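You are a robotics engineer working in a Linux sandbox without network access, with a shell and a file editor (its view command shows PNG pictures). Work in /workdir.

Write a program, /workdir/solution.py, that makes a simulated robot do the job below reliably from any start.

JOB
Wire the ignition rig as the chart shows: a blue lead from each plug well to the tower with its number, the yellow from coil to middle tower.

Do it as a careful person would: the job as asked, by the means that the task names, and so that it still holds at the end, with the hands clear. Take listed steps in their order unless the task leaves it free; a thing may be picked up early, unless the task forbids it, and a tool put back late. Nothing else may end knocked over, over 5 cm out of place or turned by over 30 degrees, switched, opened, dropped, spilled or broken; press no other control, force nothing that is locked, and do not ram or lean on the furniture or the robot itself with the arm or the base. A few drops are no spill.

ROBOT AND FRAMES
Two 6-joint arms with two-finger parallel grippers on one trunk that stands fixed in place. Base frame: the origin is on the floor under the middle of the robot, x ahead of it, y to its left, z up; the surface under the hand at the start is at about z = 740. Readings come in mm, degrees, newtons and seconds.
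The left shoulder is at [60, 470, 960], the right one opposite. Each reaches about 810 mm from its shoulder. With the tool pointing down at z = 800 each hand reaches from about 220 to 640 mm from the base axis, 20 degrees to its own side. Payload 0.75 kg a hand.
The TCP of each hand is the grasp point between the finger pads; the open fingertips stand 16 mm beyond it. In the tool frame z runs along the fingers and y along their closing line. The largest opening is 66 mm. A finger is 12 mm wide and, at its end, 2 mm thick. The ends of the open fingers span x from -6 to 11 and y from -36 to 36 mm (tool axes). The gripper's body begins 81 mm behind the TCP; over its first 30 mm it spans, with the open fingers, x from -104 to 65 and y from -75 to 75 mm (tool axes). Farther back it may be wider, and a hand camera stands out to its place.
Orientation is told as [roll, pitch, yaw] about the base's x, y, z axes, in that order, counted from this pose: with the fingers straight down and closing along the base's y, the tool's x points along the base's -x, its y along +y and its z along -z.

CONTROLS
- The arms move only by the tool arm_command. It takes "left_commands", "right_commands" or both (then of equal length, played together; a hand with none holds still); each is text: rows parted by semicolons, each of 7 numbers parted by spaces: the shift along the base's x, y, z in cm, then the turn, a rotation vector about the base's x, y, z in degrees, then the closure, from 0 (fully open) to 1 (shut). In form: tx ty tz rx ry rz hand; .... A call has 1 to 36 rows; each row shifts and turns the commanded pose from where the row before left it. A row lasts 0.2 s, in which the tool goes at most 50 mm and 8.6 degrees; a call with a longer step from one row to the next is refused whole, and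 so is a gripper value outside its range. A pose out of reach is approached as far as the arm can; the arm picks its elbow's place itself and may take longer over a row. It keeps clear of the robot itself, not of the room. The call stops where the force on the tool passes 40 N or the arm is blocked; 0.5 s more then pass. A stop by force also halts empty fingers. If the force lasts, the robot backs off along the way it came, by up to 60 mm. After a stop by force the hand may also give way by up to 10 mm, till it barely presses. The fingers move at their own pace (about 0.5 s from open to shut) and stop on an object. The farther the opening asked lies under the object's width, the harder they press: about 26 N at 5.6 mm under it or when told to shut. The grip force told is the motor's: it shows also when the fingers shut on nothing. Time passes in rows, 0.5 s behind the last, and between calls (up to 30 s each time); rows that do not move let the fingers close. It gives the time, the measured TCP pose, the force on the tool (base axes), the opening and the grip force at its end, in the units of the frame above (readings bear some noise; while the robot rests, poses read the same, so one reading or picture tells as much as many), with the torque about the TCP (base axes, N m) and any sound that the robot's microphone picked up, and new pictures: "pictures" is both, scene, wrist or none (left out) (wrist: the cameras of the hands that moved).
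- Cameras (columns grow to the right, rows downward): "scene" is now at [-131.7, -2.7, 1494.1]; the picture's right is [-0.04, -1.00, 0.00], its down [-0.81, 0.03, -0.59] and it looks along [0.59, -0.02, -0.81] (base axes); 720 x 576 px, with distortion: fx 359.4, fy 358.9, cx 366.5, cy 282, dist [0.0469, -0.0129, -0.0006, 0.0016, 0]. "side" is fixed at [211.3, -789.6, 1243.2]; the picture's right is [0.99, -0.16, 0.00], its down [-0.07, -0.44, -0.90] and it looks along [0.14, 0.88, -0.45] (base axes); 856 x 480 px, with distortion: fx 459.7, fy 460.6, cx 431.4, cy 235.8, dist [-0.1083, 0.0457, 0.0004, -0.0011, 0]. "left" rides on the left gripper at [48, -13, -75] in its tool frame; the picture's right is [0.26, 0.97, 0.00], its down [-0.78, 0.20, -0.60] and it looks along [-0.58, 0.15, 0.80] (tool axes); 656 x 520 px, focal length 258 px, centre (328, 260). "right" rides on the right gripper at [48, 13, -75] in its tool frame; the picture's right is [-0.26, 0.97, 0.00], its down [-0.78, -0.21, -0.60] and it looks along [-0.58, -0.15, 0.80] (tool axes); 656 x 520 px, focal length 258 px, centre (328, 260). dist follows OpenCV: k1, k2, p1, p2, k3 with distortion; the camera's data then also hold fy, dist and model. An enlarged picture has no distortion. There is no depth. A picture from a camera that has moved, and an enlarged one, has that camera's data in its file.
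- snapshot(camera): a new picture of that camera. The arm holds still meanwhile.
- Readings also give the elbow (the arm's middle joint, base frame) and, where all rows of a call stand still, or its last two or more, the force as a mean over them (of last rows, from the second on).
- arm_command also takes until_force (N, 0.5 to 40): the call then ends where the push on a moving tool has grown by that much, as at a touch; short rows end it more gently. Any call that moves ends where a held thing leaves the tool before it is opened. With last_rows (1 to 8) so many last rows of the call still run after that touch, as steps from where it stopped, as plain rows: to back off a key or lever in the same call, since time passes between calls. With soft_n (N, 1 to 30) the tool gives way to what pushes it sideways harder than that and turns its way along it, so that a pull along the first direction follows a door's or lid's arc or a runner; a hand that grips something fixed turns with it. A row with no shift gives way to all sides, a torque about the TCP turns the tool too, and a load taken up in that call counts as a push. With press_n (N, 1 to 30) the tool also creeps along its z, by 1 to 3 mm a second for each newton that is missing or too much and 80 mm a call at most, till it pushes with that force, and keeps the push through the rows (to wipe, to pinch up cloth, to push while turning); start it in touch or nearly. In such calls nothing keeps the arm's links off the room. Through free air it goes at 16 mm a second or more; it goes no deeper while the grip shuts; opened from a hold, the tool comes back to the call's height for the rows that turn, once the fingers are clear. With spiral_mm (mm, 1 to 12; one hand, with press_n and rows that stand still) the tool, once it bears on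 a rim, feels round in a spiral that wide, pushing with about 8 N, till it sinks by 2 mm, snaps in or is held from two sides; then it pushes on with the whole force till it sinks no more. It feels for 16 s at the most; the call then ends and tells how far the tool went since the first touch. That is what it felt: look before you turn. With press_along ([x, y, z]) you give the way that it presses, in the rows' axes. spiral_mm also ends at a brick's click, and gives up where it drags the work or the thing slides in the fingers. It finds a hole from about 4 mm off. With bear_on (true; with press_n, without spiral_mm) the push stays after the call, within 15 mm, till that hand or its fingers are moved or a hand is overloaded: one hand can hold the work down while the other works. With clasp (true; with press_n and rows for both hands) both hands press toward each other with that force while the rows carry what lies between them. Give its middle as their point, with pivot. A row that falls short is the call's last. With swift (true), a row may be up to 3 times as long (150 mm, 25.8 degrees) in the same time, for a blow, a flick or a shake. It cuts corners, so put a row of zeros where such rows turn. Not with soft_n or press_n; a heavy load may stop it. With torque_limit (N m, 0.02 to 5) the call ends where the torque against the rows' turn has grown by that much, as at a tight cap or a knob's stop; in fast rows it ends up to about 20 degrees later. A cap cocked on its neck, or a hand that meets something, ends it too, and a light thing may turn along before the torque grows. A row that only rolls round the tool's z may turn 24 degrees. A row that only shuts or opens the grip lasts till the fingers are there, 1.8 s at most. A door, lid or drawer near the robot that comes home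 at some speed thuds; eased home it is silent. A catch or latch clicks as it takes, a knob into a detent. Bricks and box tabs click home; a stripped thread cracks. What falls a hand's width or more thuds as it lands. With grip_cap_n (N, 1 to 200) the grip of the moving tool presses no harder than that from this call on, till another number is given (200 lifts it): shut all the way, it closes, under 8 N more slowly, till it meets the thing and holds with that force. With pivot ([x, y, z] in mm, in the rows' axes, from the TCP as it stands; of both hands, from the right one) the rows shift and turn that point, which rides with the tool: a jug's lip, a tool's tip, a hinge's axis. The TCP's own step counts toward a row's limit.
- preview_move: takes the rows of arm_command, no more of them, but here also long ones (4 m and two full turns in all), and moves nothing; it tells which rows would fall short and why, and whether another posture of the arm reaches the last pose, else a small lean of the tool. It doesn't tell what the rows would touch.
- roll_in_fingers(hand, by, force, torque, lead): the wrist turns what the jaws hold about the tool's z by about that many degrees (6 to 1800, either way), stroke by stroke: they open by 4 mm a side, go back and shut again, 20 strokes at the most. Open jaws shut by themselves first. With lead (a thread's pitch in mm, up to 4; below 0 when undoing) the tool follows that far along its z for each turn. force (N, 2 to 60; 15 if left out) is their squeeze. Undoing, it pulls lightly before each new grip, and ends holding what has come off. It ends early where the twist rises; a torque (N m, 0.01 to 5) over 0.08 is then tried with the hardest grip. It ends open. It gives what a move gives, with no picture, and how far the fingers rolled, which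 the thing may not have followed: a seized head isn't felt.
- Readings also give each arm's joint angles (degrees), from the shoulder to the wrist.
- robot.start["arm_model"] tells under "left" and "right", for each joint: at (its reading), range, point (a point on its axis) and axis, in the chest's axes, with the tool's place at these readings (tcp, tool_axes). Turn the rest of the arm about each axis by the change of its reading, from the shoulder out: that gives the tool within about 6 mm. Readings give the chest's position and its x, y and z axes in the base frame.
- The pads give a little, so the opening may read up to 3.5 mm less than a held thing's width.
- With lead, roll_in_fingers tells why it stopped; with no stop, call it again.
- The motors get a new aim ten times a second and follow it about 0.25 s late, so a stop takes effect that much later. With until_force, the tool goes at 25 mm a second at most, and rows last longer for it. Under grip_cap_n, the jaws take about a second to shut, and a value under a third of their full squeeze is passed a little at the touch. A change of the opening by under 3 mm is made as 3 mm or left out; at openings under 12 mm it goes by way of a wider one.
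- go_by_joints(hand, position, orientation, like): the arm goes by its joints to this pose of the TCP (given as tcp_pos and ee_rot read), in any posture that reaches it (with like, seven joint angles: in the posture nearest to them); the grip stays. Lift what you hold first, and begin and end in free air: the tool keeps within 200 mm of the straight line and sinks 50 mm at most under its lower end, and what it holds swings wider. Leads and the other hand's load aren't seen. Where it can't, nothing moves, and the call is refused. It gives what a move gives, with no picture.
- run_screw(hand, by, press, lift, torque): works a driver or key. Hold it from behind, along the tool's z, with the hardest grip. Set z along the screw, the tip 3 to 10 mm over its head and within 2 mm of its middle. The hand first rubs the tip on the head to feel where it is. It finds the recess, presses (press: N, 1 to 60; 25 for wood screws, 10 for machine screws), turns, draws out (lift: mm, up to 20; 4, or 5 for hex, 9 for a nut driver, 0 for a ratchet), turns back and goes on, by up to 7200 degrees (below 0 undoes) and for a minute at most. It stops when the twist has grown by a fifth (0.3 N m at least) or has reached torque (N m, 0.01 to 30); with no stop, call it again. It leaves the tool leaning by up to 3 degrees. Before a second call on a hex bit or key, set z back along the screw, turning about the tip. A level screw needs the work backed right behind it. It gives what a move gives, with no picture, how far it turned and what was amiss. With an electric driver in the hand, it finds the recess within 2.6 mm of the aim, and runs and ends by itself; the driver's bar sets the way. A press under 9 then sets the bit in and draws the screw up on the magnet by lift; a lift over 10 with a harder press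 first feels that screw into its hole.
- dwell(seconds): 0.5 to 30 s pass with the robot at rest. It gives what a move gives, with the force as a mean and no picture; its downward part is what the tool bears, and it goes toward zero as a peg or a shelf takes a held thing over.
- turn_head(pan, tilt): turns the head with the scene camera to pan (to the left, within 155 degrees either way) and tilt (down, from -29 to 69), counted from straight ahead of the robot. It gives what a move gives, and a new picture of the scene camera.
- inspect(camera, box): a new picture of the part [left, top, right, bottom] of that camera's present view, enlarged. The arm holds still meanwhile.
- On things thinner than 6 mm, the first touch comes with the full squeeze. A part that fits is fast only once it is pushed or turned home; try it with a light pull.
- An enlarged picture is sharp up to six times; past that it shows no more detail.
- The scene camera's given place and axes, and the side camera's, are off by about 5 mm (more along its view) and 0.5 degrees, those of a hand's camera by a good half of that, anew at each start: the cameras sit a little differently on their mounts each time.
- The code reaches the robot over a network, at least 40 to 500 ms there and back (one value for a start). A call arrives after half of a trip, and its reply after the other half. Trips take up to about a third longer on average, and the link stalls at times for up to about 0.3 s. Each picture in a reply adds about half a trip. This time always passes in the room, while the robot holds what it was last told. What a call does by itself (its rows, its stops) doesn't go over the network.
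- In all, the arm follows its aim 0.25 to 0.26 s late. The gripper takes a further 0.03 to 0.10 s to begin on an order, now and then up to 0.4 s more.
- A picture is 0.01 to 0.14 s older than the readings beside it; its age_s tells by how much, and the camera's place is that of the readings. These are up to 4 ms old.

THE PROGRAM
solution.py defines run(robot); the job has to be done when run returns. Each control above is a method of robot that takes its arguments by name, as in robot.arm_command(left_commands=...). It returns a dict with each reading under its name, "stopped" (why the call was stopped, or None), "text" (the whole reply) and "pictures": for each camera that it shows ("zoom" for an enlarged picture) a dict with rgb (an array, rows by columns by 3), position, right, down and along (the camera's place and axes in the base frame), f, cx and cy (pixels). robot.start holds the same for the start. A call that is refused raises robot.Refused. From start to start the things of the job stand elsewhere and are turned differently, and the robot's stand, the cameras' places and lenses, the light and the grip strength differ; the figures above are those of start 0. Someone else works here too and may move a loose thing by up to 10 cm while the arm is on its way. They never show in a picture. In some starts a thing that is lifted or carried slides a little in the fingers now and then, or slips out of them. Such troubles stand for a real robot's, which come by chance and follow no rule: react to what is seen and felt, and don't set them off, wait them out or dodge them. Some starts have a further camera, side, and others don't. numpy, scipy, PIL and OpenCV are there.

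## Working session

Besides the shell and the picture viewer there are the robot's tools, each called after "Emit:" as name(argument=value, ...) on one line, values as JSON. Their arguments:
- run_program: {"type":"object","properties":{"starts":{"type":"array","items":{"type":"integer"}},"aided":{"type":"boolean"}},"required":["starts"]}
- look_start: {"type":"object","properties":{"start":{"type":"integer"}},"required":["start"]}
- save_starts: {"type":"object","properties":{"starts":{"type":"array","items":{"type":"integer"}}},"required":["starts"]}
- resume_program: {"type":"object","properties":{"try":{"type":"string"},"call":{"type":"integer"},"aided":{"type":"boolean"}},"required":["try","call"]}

Start 0 reads:
clock: 0.0
left_tcp_pos: [321.4, 149.0, 1016.4]
left_ee_rot: [0.5, 0.5, -0.1]
left_force: [-0.5, 0.8, -0.6]
left_wrist_torque: [0.04, 0.04, 0.02]
left_finger_gap: 65.9
left_grip_force: 0.1
left_joint angles: [50.8, 11.4, 0.0, 83.6, 0.1, 85.8, 50.6]
left_elbow: [134.0, 378.9, 1241.9]
right_tcp_pos: [356.8, -218.0, 1059.2]
right_ee_rot: [-0.6, 0.7, 0.1]
right_force: [0.0, 0.2, -0.6]
right_wrist_torque: [0.05, 0.01, -0.01]
right_finger_gap: 65.9
right_grip_force: 0.1
right_joint angles: [40.3, 6.4, 0.0, 82.2, 0.0, 92.3, 40.2]
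right_elbow: [131.0, -410.1, 1251.1]
chest position: [0.0, -0.1, 960.0]
chest axes: [[1.0, 0.0, 0.0], [0.0, 1.0, 0.0], [0.0, 0.0, 1.0]]
head pan, tilt: [-2.1, 53.9]
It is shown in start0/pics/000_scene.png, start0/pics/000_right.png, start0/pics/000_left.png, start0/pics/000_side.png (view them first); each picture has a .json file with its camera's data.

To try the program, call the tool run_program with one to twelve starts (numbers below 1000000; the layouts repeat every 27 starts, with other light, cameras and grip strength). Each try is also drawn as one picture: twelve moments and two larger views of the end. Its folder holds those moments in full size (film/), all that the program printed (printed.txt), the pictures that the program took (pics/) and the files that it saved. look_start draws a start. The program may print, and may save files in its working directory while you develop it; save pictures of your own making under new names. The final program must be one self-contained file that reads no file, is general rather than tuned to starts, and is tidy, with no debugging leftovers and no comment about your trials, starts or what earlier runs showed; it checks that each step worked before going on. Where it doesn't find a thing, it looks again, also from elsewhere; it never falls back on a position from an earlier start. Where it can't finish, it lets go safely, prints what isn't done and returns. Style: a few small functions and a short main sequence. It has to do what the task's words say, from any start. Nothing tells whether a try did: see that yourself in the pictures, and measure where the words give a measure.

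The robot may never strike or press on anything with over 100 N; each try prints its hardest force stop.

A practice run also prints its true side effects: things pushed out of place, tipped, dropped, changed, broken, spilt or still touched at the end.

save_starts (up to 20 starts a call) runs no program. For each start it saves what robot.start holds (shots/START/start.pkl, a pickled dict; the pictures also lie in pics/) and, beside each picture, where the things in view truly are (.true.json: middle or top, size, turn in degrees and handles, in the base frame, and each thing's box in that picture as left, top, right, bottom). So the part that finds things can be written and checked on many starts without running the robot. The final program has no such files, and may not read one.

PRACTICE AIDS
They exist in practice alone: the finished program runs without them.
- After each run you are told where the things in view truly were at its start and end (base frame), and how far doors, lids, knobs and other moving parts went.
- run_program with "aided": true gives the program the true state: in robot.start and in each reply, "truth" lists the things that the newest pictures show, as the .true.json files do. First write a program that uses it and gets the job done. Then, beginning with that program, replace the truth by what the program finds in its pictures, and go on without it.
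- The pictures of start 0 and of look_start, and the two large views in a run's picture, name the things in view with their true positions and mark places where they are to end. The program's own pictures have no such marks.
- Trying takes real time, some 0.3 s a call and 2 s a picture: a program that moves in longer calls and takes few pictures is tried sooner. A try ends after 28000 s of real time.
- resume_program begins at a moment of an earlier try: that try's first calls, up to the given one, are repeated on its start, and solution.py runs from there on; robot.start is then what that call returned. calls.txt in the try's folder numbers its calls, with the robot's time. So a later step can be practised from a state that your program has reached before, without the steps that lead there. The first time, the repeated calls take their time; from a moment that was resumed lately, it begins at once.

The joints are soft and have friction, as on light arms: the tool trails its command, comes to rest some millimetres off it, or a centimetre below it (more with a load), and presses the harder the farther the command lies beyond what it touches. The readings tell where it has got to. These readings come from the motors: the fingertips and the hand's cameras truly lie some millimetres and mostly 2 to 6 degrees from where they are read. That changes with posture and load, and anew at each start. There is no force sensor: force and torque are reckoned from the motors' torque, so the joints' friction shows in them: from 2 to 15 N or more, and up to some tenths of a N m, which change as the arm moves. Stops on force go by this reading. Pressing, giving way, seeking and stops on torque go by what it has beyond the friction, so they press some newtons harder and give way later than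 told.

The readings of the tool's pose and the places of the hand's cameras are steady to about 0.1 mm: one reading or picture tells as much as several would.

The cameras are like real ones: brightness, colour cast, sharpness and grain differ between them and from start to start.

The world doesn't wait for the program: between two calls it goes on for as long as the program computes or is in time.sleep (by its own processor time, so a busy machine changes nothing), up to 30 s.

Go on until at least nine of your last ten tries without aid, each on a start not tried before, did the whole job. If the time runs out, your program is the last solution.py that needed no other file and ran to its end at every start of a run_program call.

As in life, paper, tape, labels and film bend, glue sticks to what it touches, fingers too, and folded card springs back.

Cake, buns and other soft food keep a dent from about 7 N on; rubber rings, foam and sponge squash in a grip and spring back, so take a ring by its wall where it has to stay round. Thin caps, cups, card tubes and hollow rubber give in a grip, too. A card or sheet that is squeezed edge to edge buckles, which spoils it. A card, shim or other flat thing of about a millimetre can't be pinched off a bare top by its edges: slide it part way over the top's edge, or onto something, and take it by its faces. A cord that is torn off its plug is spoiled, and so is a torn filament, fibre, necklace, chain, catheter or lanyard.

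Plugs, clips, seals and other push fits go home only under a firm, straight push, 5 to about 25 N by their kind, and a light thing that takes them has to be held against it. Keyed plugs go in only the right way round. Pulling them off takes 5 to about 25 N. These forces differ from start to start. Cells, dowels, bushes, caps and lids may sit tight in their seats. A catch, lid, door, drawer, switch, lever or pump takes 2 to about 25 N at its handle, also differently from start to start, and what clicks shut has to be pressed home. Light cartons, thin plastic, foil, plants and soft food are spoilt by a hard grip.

```bash
cd /workdir; ls -laR . | head -50; cat start0/pics/*.json; nproc; free -g; python3 -c "import cv2, numpy, scipy; print(cv2.__version__, numpy.__version__, scipy.__version__)"; pip list 2>/dev/null
```

```text
.:
total 16
drwxr-xr-x  4 agent agent 4096 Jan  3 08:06 .
drwxr-xr-x 22 root  root  4096 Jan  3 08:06 ..
drwxr-xr-x  2 agent agent 4096 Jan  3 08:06 pics
drwxr-xr-x  3 agent agent 4096 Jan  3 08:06 start0

./pics:
total 8
drwxr-xr-x 2 agent agent 4096 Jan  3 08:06 .
drwxr-xr-x 4 agent agent 4096 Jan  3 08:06 ..

./start0:
total 12
drwxr-xr-x 3 agent agent 4096 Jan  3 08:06 .
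drwxr-xr-x 4 agent agent 4096 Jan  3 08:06 ..
drwxr-xr-x 2 agent agent 4096 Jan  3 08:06 pics

./start0/pics:
total 2300
drwxr-xr-x 2 agent agent   4096 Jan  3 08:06 .
drwxr-xr-x 3 agent agent   4096 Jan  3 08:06 ..
-rw-r--r-- 1 agent agent    192 Jan  1  1970 000_left.json
-rw-r--r-- 1 agent agent 530760 Jan  1  1970 000_left.png
-rw-r--r-- 1 agent agent    197 Jan  1  1970 000_right.json
-rw-r--r-- 1 agent agent 539491 Jan  1  1970 000_right.png
-rw-r--r-- 1 agent agent    275 Jan  1  1970 000_scene.json
-rw-r--r-- 1 agent agent 635209 Jan  1  1970 000_scene.png
-rw-r--r-- 1 agent agent    274 Jan  1  1970 000_side.json
-rw-r--r-- 1 agent agent 614601 Jan  1  1970 000_side.png
{"position": [274.7, 136.2, 1091.3], "right": [-0.2534, 0.9673, 0.012], "down": [0.7815, 0.1974, 0.5918], "along": [0.57, 0.1594, -0.806], "f": 258.2, "cx": 328.0, "cy": 260.0, "age_s": 0.066}{"position": [309.3, -203.8, 1133.8], "right": [0.2543, 0.9671, -0.012], "down": [0.783, -0.1986, 0.5894], "along": [0.5677, -0.1592, -0.8077], "f": 258.2, "cx": 328.0, "cy": 260.0, "age_s": 0.087}{"position": [-131.7, -2.7, 1494.1], "right": [-0.0361, -0.9993, 0.0], "down": [-0.8076, 0.0292, -0.589], "along": [0.5886, -0.0212, -0.8082], "f": 359.4, "cx": 366.5, "cy": 282.0, "fy": 358.9, "dist": [0.0469, -0.0129, -0.0006, 0.0016, 0], "model": "radial", "age_s": 0.078}{"position": [211.3, -789.6, 1243.2], "right": [0.9877, -0.1564, 0.0], "down": [-0.0697, -0.4401, -0.8952], "along": [0.14, 0.8842, -0.4456], "f": 459.7, "cx": 431.4, "cy": 235.8, "fy": 460.6, "dist": [-0.1083, 0.0457, 0.0004, -0.0011, 0], "model": "radial", "age_s": 0.077}2
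               total        used        free      shared  buff/cache   available
Mem:               3           0           3           0           0           3
Swap:              0           0           0
4.12.0 2.3.5 1.16.1
```

View /workdir/start0/pics/000_scene.png

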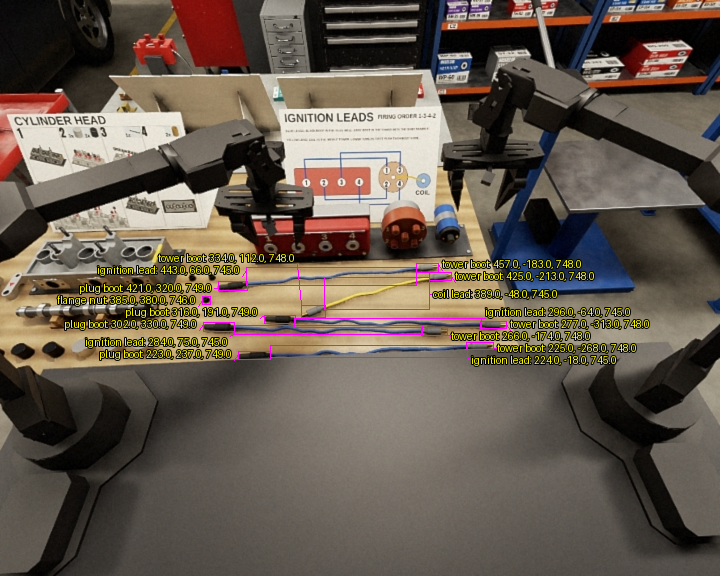

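View /workdir/start0/pics/000_right.png

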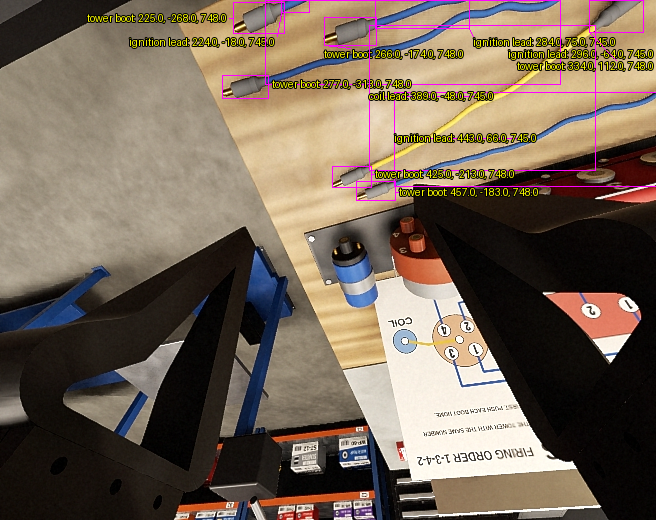

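View /workdir/start0/pics/000_left.png

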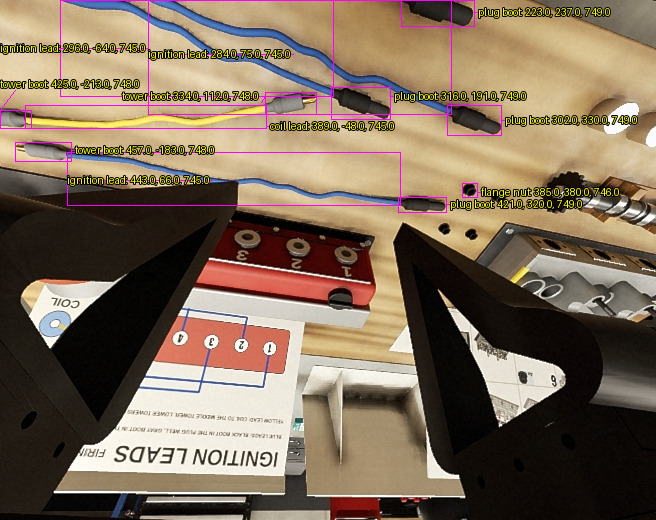

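View /workdir/start0/pics/000_side.png

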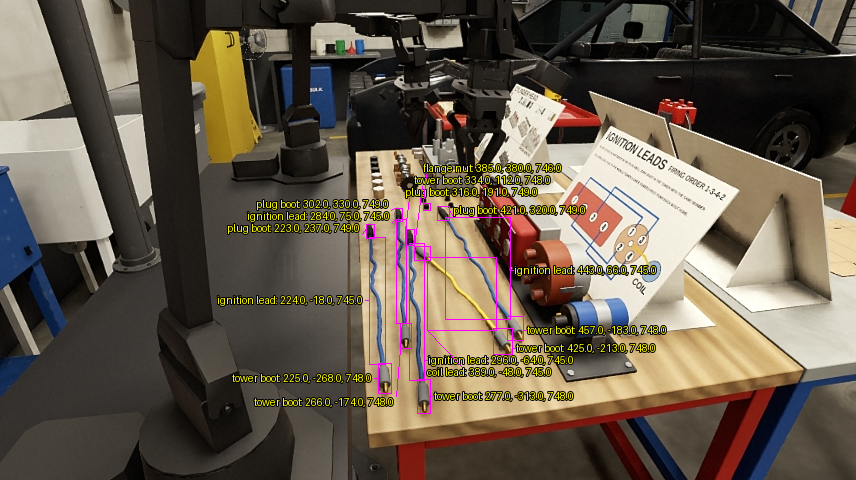

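Emit:
save_starts(starts=[0,1,2,3,4,5,6,7,8,9,10,11,12,13])

```text
shots/0: start.pkl, pics/000_scene.true.json, pics/000_right.true.json, pics/000_left.true.json, pics/000_side.true.json
shots/1: start.pkl, pics/000_scene.true.json, pics/000_right.true.json, pics/000_left.true.json, pics/000_side.true.json
shots/2: start.pkl, pics/000_scene.true.json, pics/000_right.true.json, pics/000_left.true.json, pics/000_side.true.json
shots/3: start.pkl, pics/000_scene.true.json, pics/000_right.true.json, pics/000_left.true.json, pics/000_side.true.json
shots/4: start.pkl, pics/000_scene.true.json, pics/000_right.true.json, pics/000_left.true.json, pics/000_side.true.json
shots/5: start.pkl, pics/000_scene.true.json, pics/000_right.true.json, pics/000_left.true.json, pics/000_side.true.json
shots/6: start.pkl, pics/000_scene.true.json, pics/000_right.true.json, pics/000_left.true.json, pics/000_side.true.json
shots/7: start.pkl, pics/000_scene.true.json, pics/000_right.true.json, pics/000_left.true.json, pics/000_side.true.json
shots/8: start.pkl, pics/000_scene.true.json, pics/000_right.true.json, pics/000_left.true.json, pics/000_side.true.json
shots/9: start.pkl, pics/000_scene.true.json, pics/000_right.true.json, pics/000_left.true.json, pics/000_side.true.json
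shots/10: start.pkl, pics/000_scene.true.json, pics/000_right.true.json, pics/000_left.true.json, pics/000_side.true.json
shots/11: start.pkl, pics/000_scene.true.json, pics/000_right.true.json, pics/000_left.true.json, pics/000_side.true.json
shots/12: start.pkl, pics/000_scene.true.json, pics/000_right.true.json, pics/000_left.true.json, pics/000_side.true.json
shots/13: start.pkl, pics/000_scene.true.json, pics/000_right.true.json, pics/000_left.true.json, pics/000_side.true.json
```

```bash
cd /workdir; ls -R shots/0; cat shots/0/pics/000_scene.true.json; echo; python3 -c "
import pickle
d=pickle.load(open('shots/0/start.pkl','rb'))
for k,v in d.items():
    if k!='pictures': print(k,':',v)
for k,v in d['pictures'].items(): print(k,{a:b for a,b in v.items() if a!='rgb'})
"
```

```text
shots/0:
pics
start.pkl

shots/0/pics:
000_left.json
000_left.png
000_left.true.json
000_right.json
000_right.png
000_right.true.json
000_scene.json
000_scene.png
000_scene.true.json
000_side.json
000_side.png
000_side.true.json
{"time_s": 0.0, "things": [{"name": "ignition lead", "centre": [224.0, -18.0, 745.0], "corners": [[223.0, 204.0, 749.0], [223.0, 204.0, 749.0], [225.0, -240.0, 748.0], [225.0, -240.0, 748.0]], "top_z": 749.0, "box": [270, 345, 467, 357]}, {"name": "plug boot", "centre": [223.0, 237.0, 749.0], "size": [19.0, 19.0, 70.0], "yaw": -176.0, "tilt": 90, "foot_top_z": [740.0, 759.0], "box": [238, 351, 270, 359]}, {"name": "tower boot", "centre": [225.0, -268.0, 748.0], "size": [17.0, 17.0, 59.0], "yaw": 0.0, "tilt": 90, "foot_top_z": [740.0, 757.0], "box": [466, 342, 493, 349]}, {"name": "ignition lead", "centre": [284.0, 75.0, 745.0], "corners": [[299.0, 297.0, 749.0], [268.0, -146.0, 748.0], [268.0, -146.0, 748.0], [299.0, 297.0, 749.0]], "top_z": 749.0, "box": [234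, 325, 422, 334]}, {"name": "plug boot", "centre": [302.0, 330.0, 749.0], "size": [19.0, 19.0, 70.0], "yaw": 180.0, "tilt": 90, "foot_top_z": [740.0, 759.0], "box": [203, 322, 234, 331]}, {"name": "tower boot", "centre": [266.0, -174.0, 748.0], "size": [17.0, 17.0, 59.0], "yaw": -5.0, "tilt": 90, "foot_top_z": [740.0, 757.0], "box": [421, 327, 447, 335]}, {"name": "ignition lead", "centre": [296.0, -64.0, 745.0], "corners": [[313.0, 158.0, 749.0], [279.0, -285.0, 748.0], [279.0, -285.0, 748.0], [313.0, 158.0, 749.0]], "top_z": 749.0, "box": [294, 318, 481, 327]}, {"name": "plug boot", "centre": [316.0, 191.0, 749.0], "size": [19.0, 19.0, 70.0], "yaw": 179.0, "tilt": 90, "foot_top_z": [740.0, 759.0], "box": [264, 315, 295, 323]}, {"name": "tower boot", "centre": [277.0, -313.0, 748.0], "size": [17.0, 17.0, 59.0], "yaw": -5.0, "tilt": 90, "foot_top_z": [740.0, 757.0], "box": [480, 321, 506, 328]}, {"name": "ignition lead", "centre": [443.0, 66.0, 745.0], "corners": [[425.0, 287.0, 749.0], [425.0, 287.0, 749.0], [455.0, -156.0, 748.0], [455.0, -156.0, 748.0]], "top_z": 749.0, "box": [246, 267, 416, 285]}, {"name": "plug boot", "centre": [421.0, 320.0, 749.0], "size": [19.0, 19.0, 70.0], "yaw": -173.0, "tilt": 90, "foot_top_z": [740.0, 759.0], "box": [218, 281, 247, 290]}, {"name": "tower boot", "centre": [457.0, -183.0, 748.0], "size": [17.0, 17.0, 59.0], "yaw": 158.0, "tilt": 90, "foot_top_z": [740.0, 757.0], "box": [416, 263, 438, 272]}, {"name": "coil lead", "centre": [389.0, -48.0, 745.0], "corners": [[345.0, 87.0, 748.0], [345.0, 87.0, 748.0], [421.0, -186.0, 748.0], [421.0, -186.0, 748.0]], "top_z": 748.0, "box": [324, 277, 429, 309]}, {"name": "tower boot", "centre": [334.0, 112.0, 748.0], "size": [17.0, 17.0, 59.0], "yaw": -159.0, "tilt": 90, "foot_top_z": [740.0, 757.0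], "box": [301, 305, 325, 317]}, {"name": "tower boot", "centre": [425.0, -213.0, 748.0], "size": [17.0, 17.0, 59.0], "yaw": 9.0, "tilt": 90, "foot_top_z": [740.0, 757.0], "box": [429, 272, 451, 280]}, {"name": "flange nut", "centre": [385.0, 380.0, 746.0], "size": [18.0, 18.0, 12.0], "yaw": -90.0, "tilt": 0, "foot_top_z": [740.0, 751.0], "box": [202, 296, 210, 304]}]}
stopped : None
text : clock: 0.0
left_tcp_pos: [321.4, 149.0, 1016.4]
left_ee_rot: [0.5, 0.5, -0.1]
left_force: [-0.5, 0.8, -0.6]
left_wrist_torque: [0.04, 0.04, 0.02]
left_finger_gap: 65.9
left_grip_force: 0.1
left_joint angles: [50.8, 11.4, 0.0, 83.6, 0.1, 85.8, 50.6]
left_elbow: [134.0, 378.9, 1241.9]
right_tcp_pos: [356.8, -218.0, 1059.2]
right_ee_rot: [-0.6, 0.7, 0.1]
right_force: [0.0, 0.2, -0.6]
right_wrist_torque: [0.05, 0.01, -0.01]
right_finger_gap: 65.9
right_grip_force: 0.1
right_joint angles: [40.3, 6.4, 0.0, 82.2, 0.0, 92.3, 40.2]
right_elbow: [131.0, -410.1, 1251.1]
chest position: [0.0, -0.1, 960.0]
chest axes: [[1.0, 0.0, 0.0], [0.0, 1.0, 0.0], [0.0, 0.0, 1.0]]
head pan, tilt: [-2.1, 53.9]
clock : 0.0
left_tcp_pos : [321.4, 149.0, 1016.4]
left_ee_rot : [0.5, 0.5, -0.1]
left_force : [-0.5, 0.8, -0.6]
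left_wrist_torque : [0.04, 0.04, 0.02]
left_finger_gap : 65.9
left_grip_force : 0.1
left_joint angles : [50.8, 11.4, 0.0, 83.6, 0.1, 85.8, 50.6]
left_elbow : [134.0, 378.9, 1241.9]
right_tcp_pos : [356.8, -218.0, 1059.2]
right_ee_rot : [-0.6, 0.7, 0.1]
right_force : [0.0, 0.2, -0.6]
right_wrist_torque : [0.05, 0.01, -0.01]
right_finger_gap : 65.9
right_grip_force : 0.1
right_joint angles : [40.3, 6.4, 0.0, 82.2, 0.0, 92.3, 40.2]
right_elbow : [131.0, -410.1, 1251.1]
chest position : [0.0, -0.1, 960.0]
chest axes : [[1.0, 0.0, 0.0], [0.0, 1.0, 0.0], [0.0, 0.0, 1.0]]
head pan, tilt : [-2.1, 53.9]
arm_model : {'left': {'at': [50.81, 11.42, 0.0, 83.56, 0.06, 85.77, 50.64], 'range': [[-175.0, 175.0], [-104.0, 70.0], [0.0, 0.0], [2.0, 178.0], [-175.0, 175.0], [-105.0, 126.0], [-175.0, 175.0]], 'point': [[60.0, 470.0, -48.1], [60.0, 470.0, 0.0], [60.0, 470.0, 0.0], [134.4, 378.7, 282.3], [260.3, 224.3, 264.9], [323.3, 147.1, 256.2], [322.3, 148.1, 151.5]], 'axis': [[0.0, 0.0, -1.0], [0.775, 0.6319, 0.0], [0.0, 0.0, 0.0], [0.775, 0.6319, 0.0], [-0.6295, 0.7721, 0.0869], [0.775, 0.632, -0.0011], [0.0092, -0.0095, 0.9999]], 'slides': [False, False, False, False, False, False, False], 'tcp': [321.5, 149.0, 56.5], 'tool_axes': [[-1.0, 0.0021, 0.0084], [0.0021, 1.0, 0.0095], [-0.0084, 0.0095, -0.9999]]}, 'right': {'at': [40.32, 6.43, 0.0, 82.16, 0.02, 92.32, 40.15], 'range': [[-175.0, 175.0], [-104.0, 70.0], [0.0, 0.0], [2.0, 178.0], [-175.0, 175.0], [-105.0, 126.0], [-175.0, 175.0]], 'point': [[60.0, -470.0, -48.0], [60.0, -470.0, 0.0], [60.0, -470.0, 0.0], [130.7, -410.0, 291.4], [283.2, -280.6, 296.4], [359.4, -215.9, 298.8], [358.1, -217.0, 194.1]], 'axis': [[0.0, 0.0, 1.0], [-0.6471, 0.7624, 0.0], [0.0, 0.0, 0.0], [-0.6471, 0.7624, 0.0], [0.7622, 0.6469, 0.0246], [-0.6471, 0.7624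, 0.0004], [-0.0123, -0.01, -0.9999]], 'slides': [False, False, False, False, False, False, False], 'tcp': [357.0, -217.9, 99.1], 'tool_axes': [[-0.9999, -0.0021, 0.0116], [-0.0022, 0.9999, -0.0099], [-0.0115, -0.01, -0.9999]]}}
scene {'position': array([-131.7,   -2.7, 1494.1]), 'right': array([-0.0361, -0.9993,  0.    ]), 'down': array([-0.8076,  0.0292, -0.589 ]), 'along': array([ 0.5886, -0.0212, -0.8082]), 'f': 359.4, 'cx': 366.5, 'cy': 282.0, 'fy': 358.9, 'dist': array([ 0.0469, -0.0129, -0.0006,  0.0016,  0.    ]), 'model': 'radial', 'age_s': 0.078}
right {'position': array([ 309.3, -203.8, 1133.8]), 'right': array([ 0.2543,  0.9671, -0.012 ]), 'down': array([ 0.783 , -0.1986,  0.5894]), 'along': array([ 0.5677, -0.1592, -0.8077]), 'f': 258.2, 'cx': 328.0, 'cy': 260.0, 'age_s': 0.087}
left {'position': array([ 274.7,  136.2, 1091.3]), 'right': array([-0.2534,  0.9673,  0.012 ]), 'down': array([0.7815, 0.1974, 0.5918]), 'along': array([ 0.57  ,  0.1594, -0.806 ]), 'f': 258.2, 'cx': 328.0, 'cy': 260.0, 'age_s': 0.066}
side {'position': array([ 211.3, -789.6, 1243.2]), 'right': array([ 0.9877, -0.1564,  0.    ]), 'down': array([-0.0697, -0.4401, -0.8952]), 'along': array([ 0.14  ,  0.8842, -0.4456]), 'f': 459.7, 'cx': 431.4, 'cy': 235.8, 'fy': 460.6, 'dist': array([-0.1083,  0.0457,  0.0004, -0.0011,  0.    ]), 'model': 'radial', 'age_s': 0.077}
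```

```bash
cd /workdir; mkdir -p my; python3 -c "
import cv2,numpy as np
ims=[cv2.imread(f'shots/{i}/pics/000_scene.png') for i in range(14)]
print([i.shape for i in ims])
ims=[cv2.putText(im[60:420].copy(),str(i),(10,30),0,1,(0,255,0),2) for i,im in enumerate(ims)]
cv2.imwrite('my/a.png',np.vstack([np.hstack(ims[i:i+2]) for i in range(0,8,2)]))
cv2.imwrite('my/b.png',np.vstack([np.hstack(ims[i:i+2]) for i in range(8,14,2)]))
"
```

```text
[(576, 720, 3), (576, 720, 3), (576, 720, 3), (576, 720, 3), (576, 720, 3), (576, 720, 3), (576, 720, 3), (576, 720, 3), (576, 720, 3), (576, 720, 3), (576, 720, 3), (576, 720, 3), (576, 720, 3), (576, 720, 3)]
```

View /workdir/my/a.png

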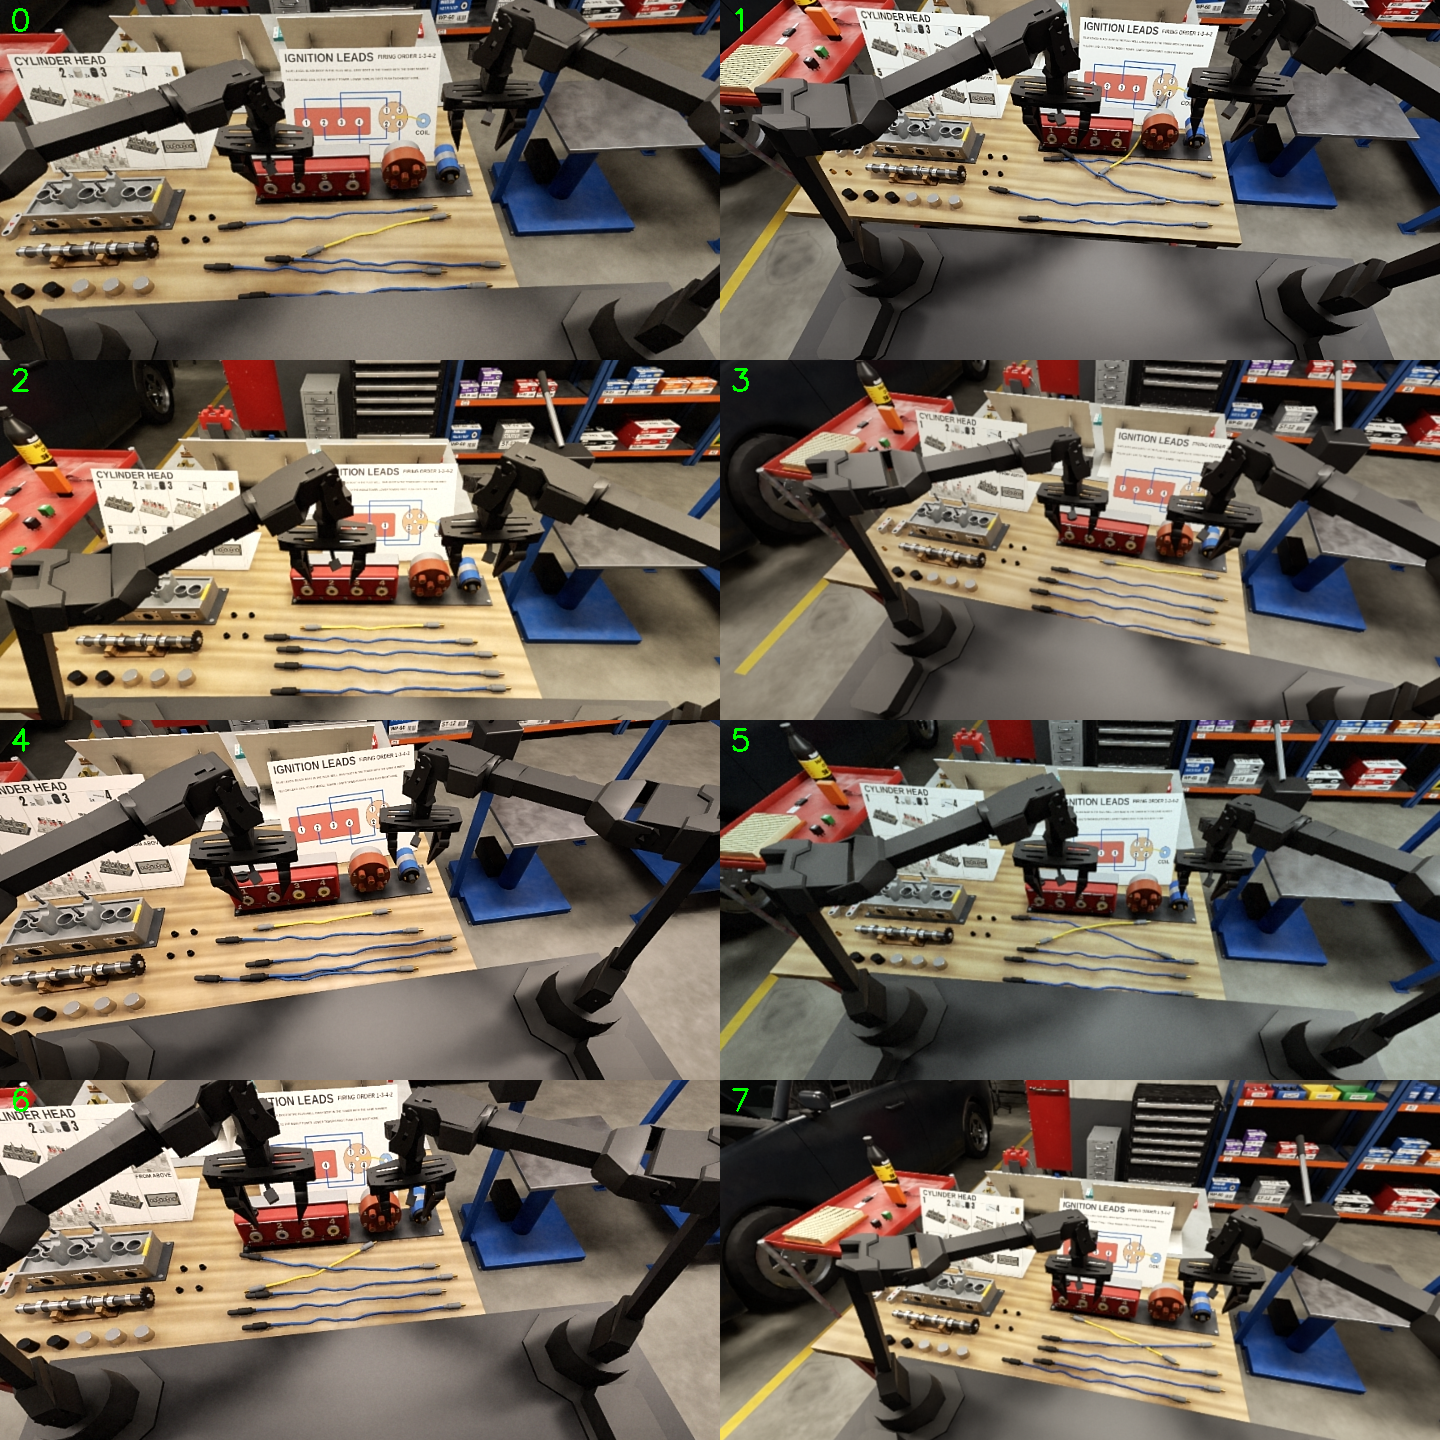

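View /workdir/my/b.png

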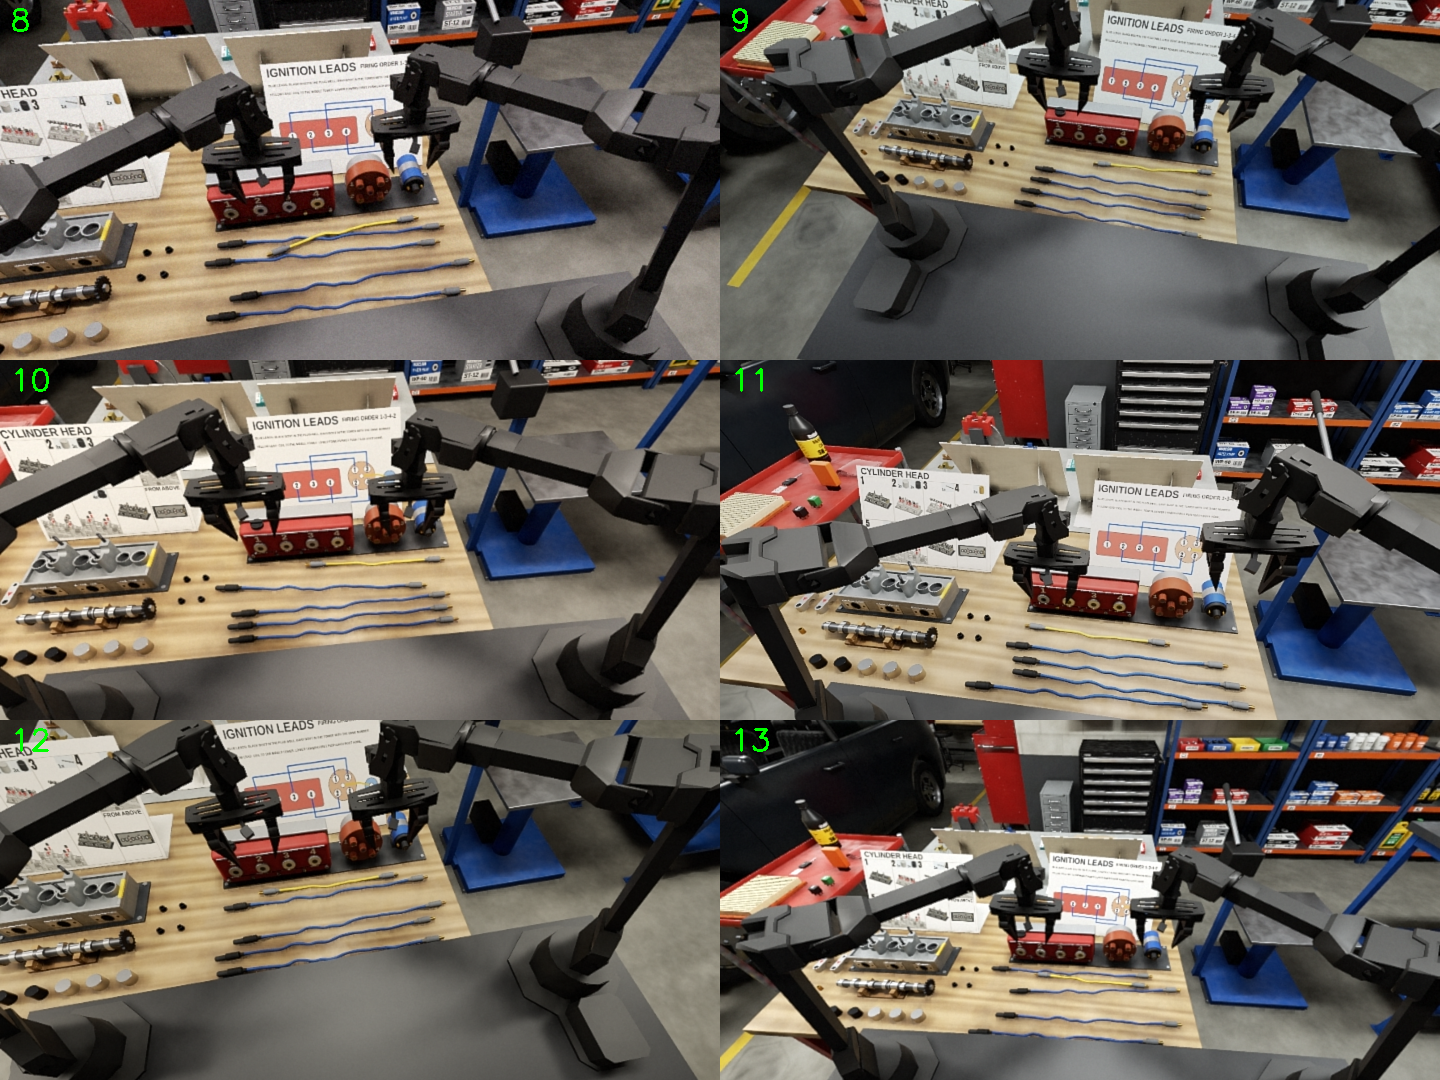

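```bash
cd /workdir; cat > solution.py <<'EOF'
import numpy as np, pickle
def run(robot):
    print(robot.start.get('truth'))
    print([a for a in dir(robot) if not a.startswith('_')])
    r=robot.arm_command(left_commands=";".join(["0 3 0 0 0 0 0"]*8), right_commands=";".join(["0 -3 0 0 0 0 0"]*8), pictures="scene")
    print(r['text'])
    r=robot.inspect(camera="scene", box=[270,100,450,230])
    print(r['text'])
    r=robot.inspect(camera="scene", box=[365,180,485,276])
    r=robot.inspect(camera="scene", box=[250,190,380,286])
    r=robot.inspect(camera="side", box=[460,180,660,400])
    r=robot.inspect(camera="side", box=[340,310,480,420])
    r=robot.inspect(camera="scene", box=[195,265,335,365])
    print(r.get('truth'))
EOF
```

```text
(no output)
```

Emit:
run_program(starts=[0], aided=true)

```text
start 0: the program ran to its end; ended at 5 s after 7 calls; force stops 0; side effects: none; picture: runs/002_start0/film.png
truly, at the start (base frame, mm): ignition lead middle [224.0, -18.0, 745.0]; plug boot middle [223.0, 237.0, 749.0], turned -176.0 degrees; tower boot middle [225.0, -268.0, 748.0], turned 0.0 degrees; ignition lead middle [284.0, 75.0, 745.0]; plug boot middle [302.0, 330.0, 749.0], turned 180.0 degrees; tower boot middle [266.0, -174.0, 748.0], turned -5.0 degrees; ignition lead middle [296.0, -64.0, 745.0]; plug boot middle [316.0, 191.0, 749.0], turned 179.0 degrees; tower boot middle [277.0, -313.0, 748.0], turned -5.0 degrees; ignition lead middle [443.0, 66.0, 745.0]; plug boot middle [421.0, 320.0, 749.0], turned -173.0 degrees; tower boot middle [457.0, -183.0, 748.0], turned 158.0 degrees; coil lead middle [389.0, -48.0, 745.0]; tower boot middle [334.0, 112.0, 748.0], turned -159.0 degrees; tower boot middle [425.0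, -213.0, 748.0], turned 9.0 degrees; flange nut middle [385.0, 380.0, 746.0], turned -90.0 degrees
truly, at the end (base frame, mm): ignition lead middle [224.0, -18.0, 745.0]; plug boot middle [223.0, 237.0, 749.0], turned -176.0 degrees; tower boot middle [225.0, -268.0, 748.0], turned 0.0 degrees; ignition lead middle [284.0, 75.0, 745.0]; plug boot middle [302.0, 330.0, 749.0], turned 180.0 degrees; tower boot middle [266.0, -174.0, 748.0], turned -5.0 degrees; ignition lead middle [296.0, -64.0, 745.0]; plug boot middle [316.0, 191.0, 749.0], turned 179.0 degrees; tower boot middle [277.0, -313.0, 748.0], turned -5.0 degrees; ignition lead middle [443.0, 66.0, 745.0]; plug boot middle [421.0, 320.0, 749.0], turned -173.0 degrees; tower boot middle [457.0, -183.0, 748.0], turned 158.0 degrees; coil lead middle [389.0, -48.0, 745.0]; tower boot middle [334.0, 112.0, 748.0], turned -159.0 degrees; tower boot middle [425.0, -213.0, 748.0], turned 9.0 degrees; flange nut middle [385.0, 380.0, 746.0], turned -90.0 degrees
01 times; it has an f, cx and cy of its own
[{'name': 'ignition lead', 'centre': [224.0, -18.0, 745.0], 'corners': [[223.0, 204.0, 749.0], [223.0, 204.0, 749.0], [225.0, -240.0, 748.0], [225.0, -240.0, 748.0]], 'top_z': 749.0}, {'name': 'plug boot', 'centre': [223.0, 237.0, 749.0], 'size': [19.0, 19.0, 70.0], 'yaw': -176.0, 'tilt': 90, 'foot_top_z': [740.0, 759.0]}, {'name': 'tower boot', 'centre': [225.0, -268.0, 748.0], 'size': [17.0, 17.0, 59.0], 'yaw': 0.0, 'tilt': 90, 'foot_top_z': [740.0, 757.0]}, {'name': 'ignition lead', 'centre': [284.0, 75.0, 745.0], 'corners': [[299.0, 297.0, 749.0], [268.0, -146.0, 748.0], [268.0, -146.0, 748.0], [299.0, 297.0, 749.0]], 'top_z': 749.0}, {'name': 'plug boot', 'centre': [302.0, 330.0, 749.0], 'size': [19.0,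 19.0, 70.0], 'yaw': 180.0, 'tilt': 90, 'foot_top_z': [740.0, 759.0]}, {'name': 'tower boot', 'centre': [266.0, -174.0, 748.0], 'size': [17.0, 17.0, 59.0], 'yaw': -5.0, 'tilt': 90, 'foot_top_z': [740.0, 757.0]}, {'name': 'ignition lead', 'centre': [296.0, -64.0, 745.0], 'corners': [[313.0, 158.0, 749.0], [279.0, -285.0, 748.0], [279.0, -285.0, 748.0], [313.0, 158.0, 749.0]], 'top_z': 749.0}, {'name': 'plug boot', 'centre': [316.0, 191.0, 749.0], 'size': [19.0, 19.0, 70.0], 'yaw': 179.0, 'tilt': 90, 'foot_top_z': [740.0, 759.0]}, {'name': 'tower boot', 'centre': [277.0, -313.0, 748.0], 'size': [17.0, 17.0, 59.0], 'yaw': -5.0, 'tilt': 90, 'foot_top_z': [740.0, 757.0]}, {'name': 'ignition lead', 'centre': [443.0, 66.0, 745.0], 'corners': [[425.0, 287.0, 749.0], [425.0, 287.0, 749.0], [455.0, -156.0, 748.0], [455.0, -156.0, 748.0]], 'top_z': 749.0}, {'name': 'plug boot', 'centre': [421.0, 320.0, 749.0], 'size': [19.0, 19.0, 70.0], 'yaw': -173.0, 'tilt': 90, 'foot_top_z': [740.0, 759.0]}, {'name': 'tower boot', 'centre': [457.0, -183.0, 748.0], 'size': [17.0, 17.0, 59.0], 'yaw': 158.0, 'tilt': 90, 'foot_top_z': [740.0, 757.0]}, {'name': 'coil lead', 'centre': [389.0, -48.0, 745.0], 'corners': [[345.0, 87.0, 748.0], [345.0, 87.0, 748.0], [421.0, -186.0, 748.0], [421.0, -186.0, 748.0]], 'top_z': 748.0}, {'name': 'tower boot', 'centre': [334.0, 112.0, 748.0], 'size': [17.0, 17.0, 59.0], 'yaw': -159.0, 'tilt': 90, 'foot_top_z': [740.0, 757.0]}, {'name': 'tower boot', 'centre': [425.0, -213.0, 748.0], 'size': [17.0, 17.0, 59.0], 'yaw': 9.0, 'tilt': 90, 'foot_top_z': [740.0, 757.0]}, {'name': 'flange nut', 'centre': [385.0, 380.0, 746.0], 'size': [18.0, 18.0, 12.0], 'yaw': -90.0, 'tilt': 0, 'foot_top_z': [740.0, 751.0]}]
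```

```bash
cd /workdir; ls -R runs/002_start0; cut -c1-400 runs/002_start0/printed.txt; cat runs/002_start0/calls.txt
```

```text
runs/002_start0:
calls.txt
film
film.png
pics
printed.txt
solution.py

runs/002_start0/film:
00_0s.png
01_0s.png
02_0s.png
03_2s.png
04_2s.png
05_2s.png
06_2s.png
07_2s.png
08_2s.png
09_5s.png
10_5s.png
11_5s.png

runs/002_start0/pics:
000_left.json
000_left.png
000_right.json
000_right.png
000_scene.json
000_scene.png
000_side.json
000_side.png
001_scene.json
001_scene.png
002_zoom.json
002_zoom.png
003_zoom.json
003_zoom.png
004_zoom.json
004_zoom.png
005_zoom.json
005_zoom.png
006_zoom.json
006_zoom.png
007_zoom.json
007_zoom.png
[{'name': 'ignition lead', 'centre': [224.0, -18.0, 745.0], 'corners': [[223.0, 204.0, 749.0], [223.0, 204.0, 749.0], [225.0, -240.0, 748.0], [225.0, -240.0, 748.0]], 'top_z': 749.0}, {'name': 'plug boot', 'centre': [223.0, 237.0, 749.0], 'size': [19.0, 19.0, 70.0], 'yaw': -176.0, 'tilt': 90, 'foot_top_z': [740.0, 759.0]}, {'name': 'tower boot', 'centre': [225.0, -268.0, 748.0], 'size': [17.0, 17.
['Refused', 'start']
clock: 2.3
left_tcp_pos: [324.2, 384.0, 1018.7]
left_ee_rot: [-0.2, 0.6, -0.2]
left_force: [3.8, -0.9, -0.4]
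left_wrist_torque: [-0.06, -0.1, -0.03]
left_finger_gap: 65.9
left_grip_force: 0.0
left_joint angles: [17.8, -14.3, 0.0, 113.3, 0.4, 81.5, 17.4]
left_elbow: [43.9, 475.2, 1265.1]
right_tcp_pos: [358.7, -456.7, 1057.8]
right_ee_rot: [0.2, 1.2, 0.2]
right_force: [4.4, 1.0, 1.9]
right_wrist_torque: [0.01, 0.15, -0.02]
right_finger_gap: 65.9
right_grip_force: 0.0
right_joint angles: [2.5, -10.6, 0.0, 102.2, 0.2, 89.6, 2.3]
right_elbow: [62.9, -469.8, 1266.1]
left joints allow a turn about the tool's z of: [190.0, -150.0]
right joints allow a turn about the tool's z of: [170.0, -170.0]
chest position: [0.0, -0.1, 960.0]
chest axes: [[1.0, 0.0, 0.0], [0.0, 1.0, 0.0], [0.0, 0.0, 1.0]]
head pan, tilt: [-2.1, 53.9]
4.01 times; it has an f, cx and cy of its own
[{'name': 'ignition lead', 'centre': [224.0, -18.0, 745.0], 'corners': [[223.0, 204.0, 749.0], [223.0, 204.0, 749.0], [225.0, -240.0, 748.0], [225.0, -240.0, 748.0]], 'top_z': 749.0}, {'name': 'plug boot', 'centre': [223.0, 237.0, 749.0], 'size': [19.0, 19.0, 70.0], 'yaw': -176.0, 'tilt': 90, 'foot_top_z': [740.0, 759.0]}, {'name': 'tower boot', 'centre': [225.0, -268.0, 748.0], 'size': [17.0, 17.
1 2.3 s arm_command
2 2.7 s inspect
3 3.1 s inspect
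4 3.5 s inspect
5 3.9 s inspect
6 4.3 s inspect
7 4.7 s inspect
```

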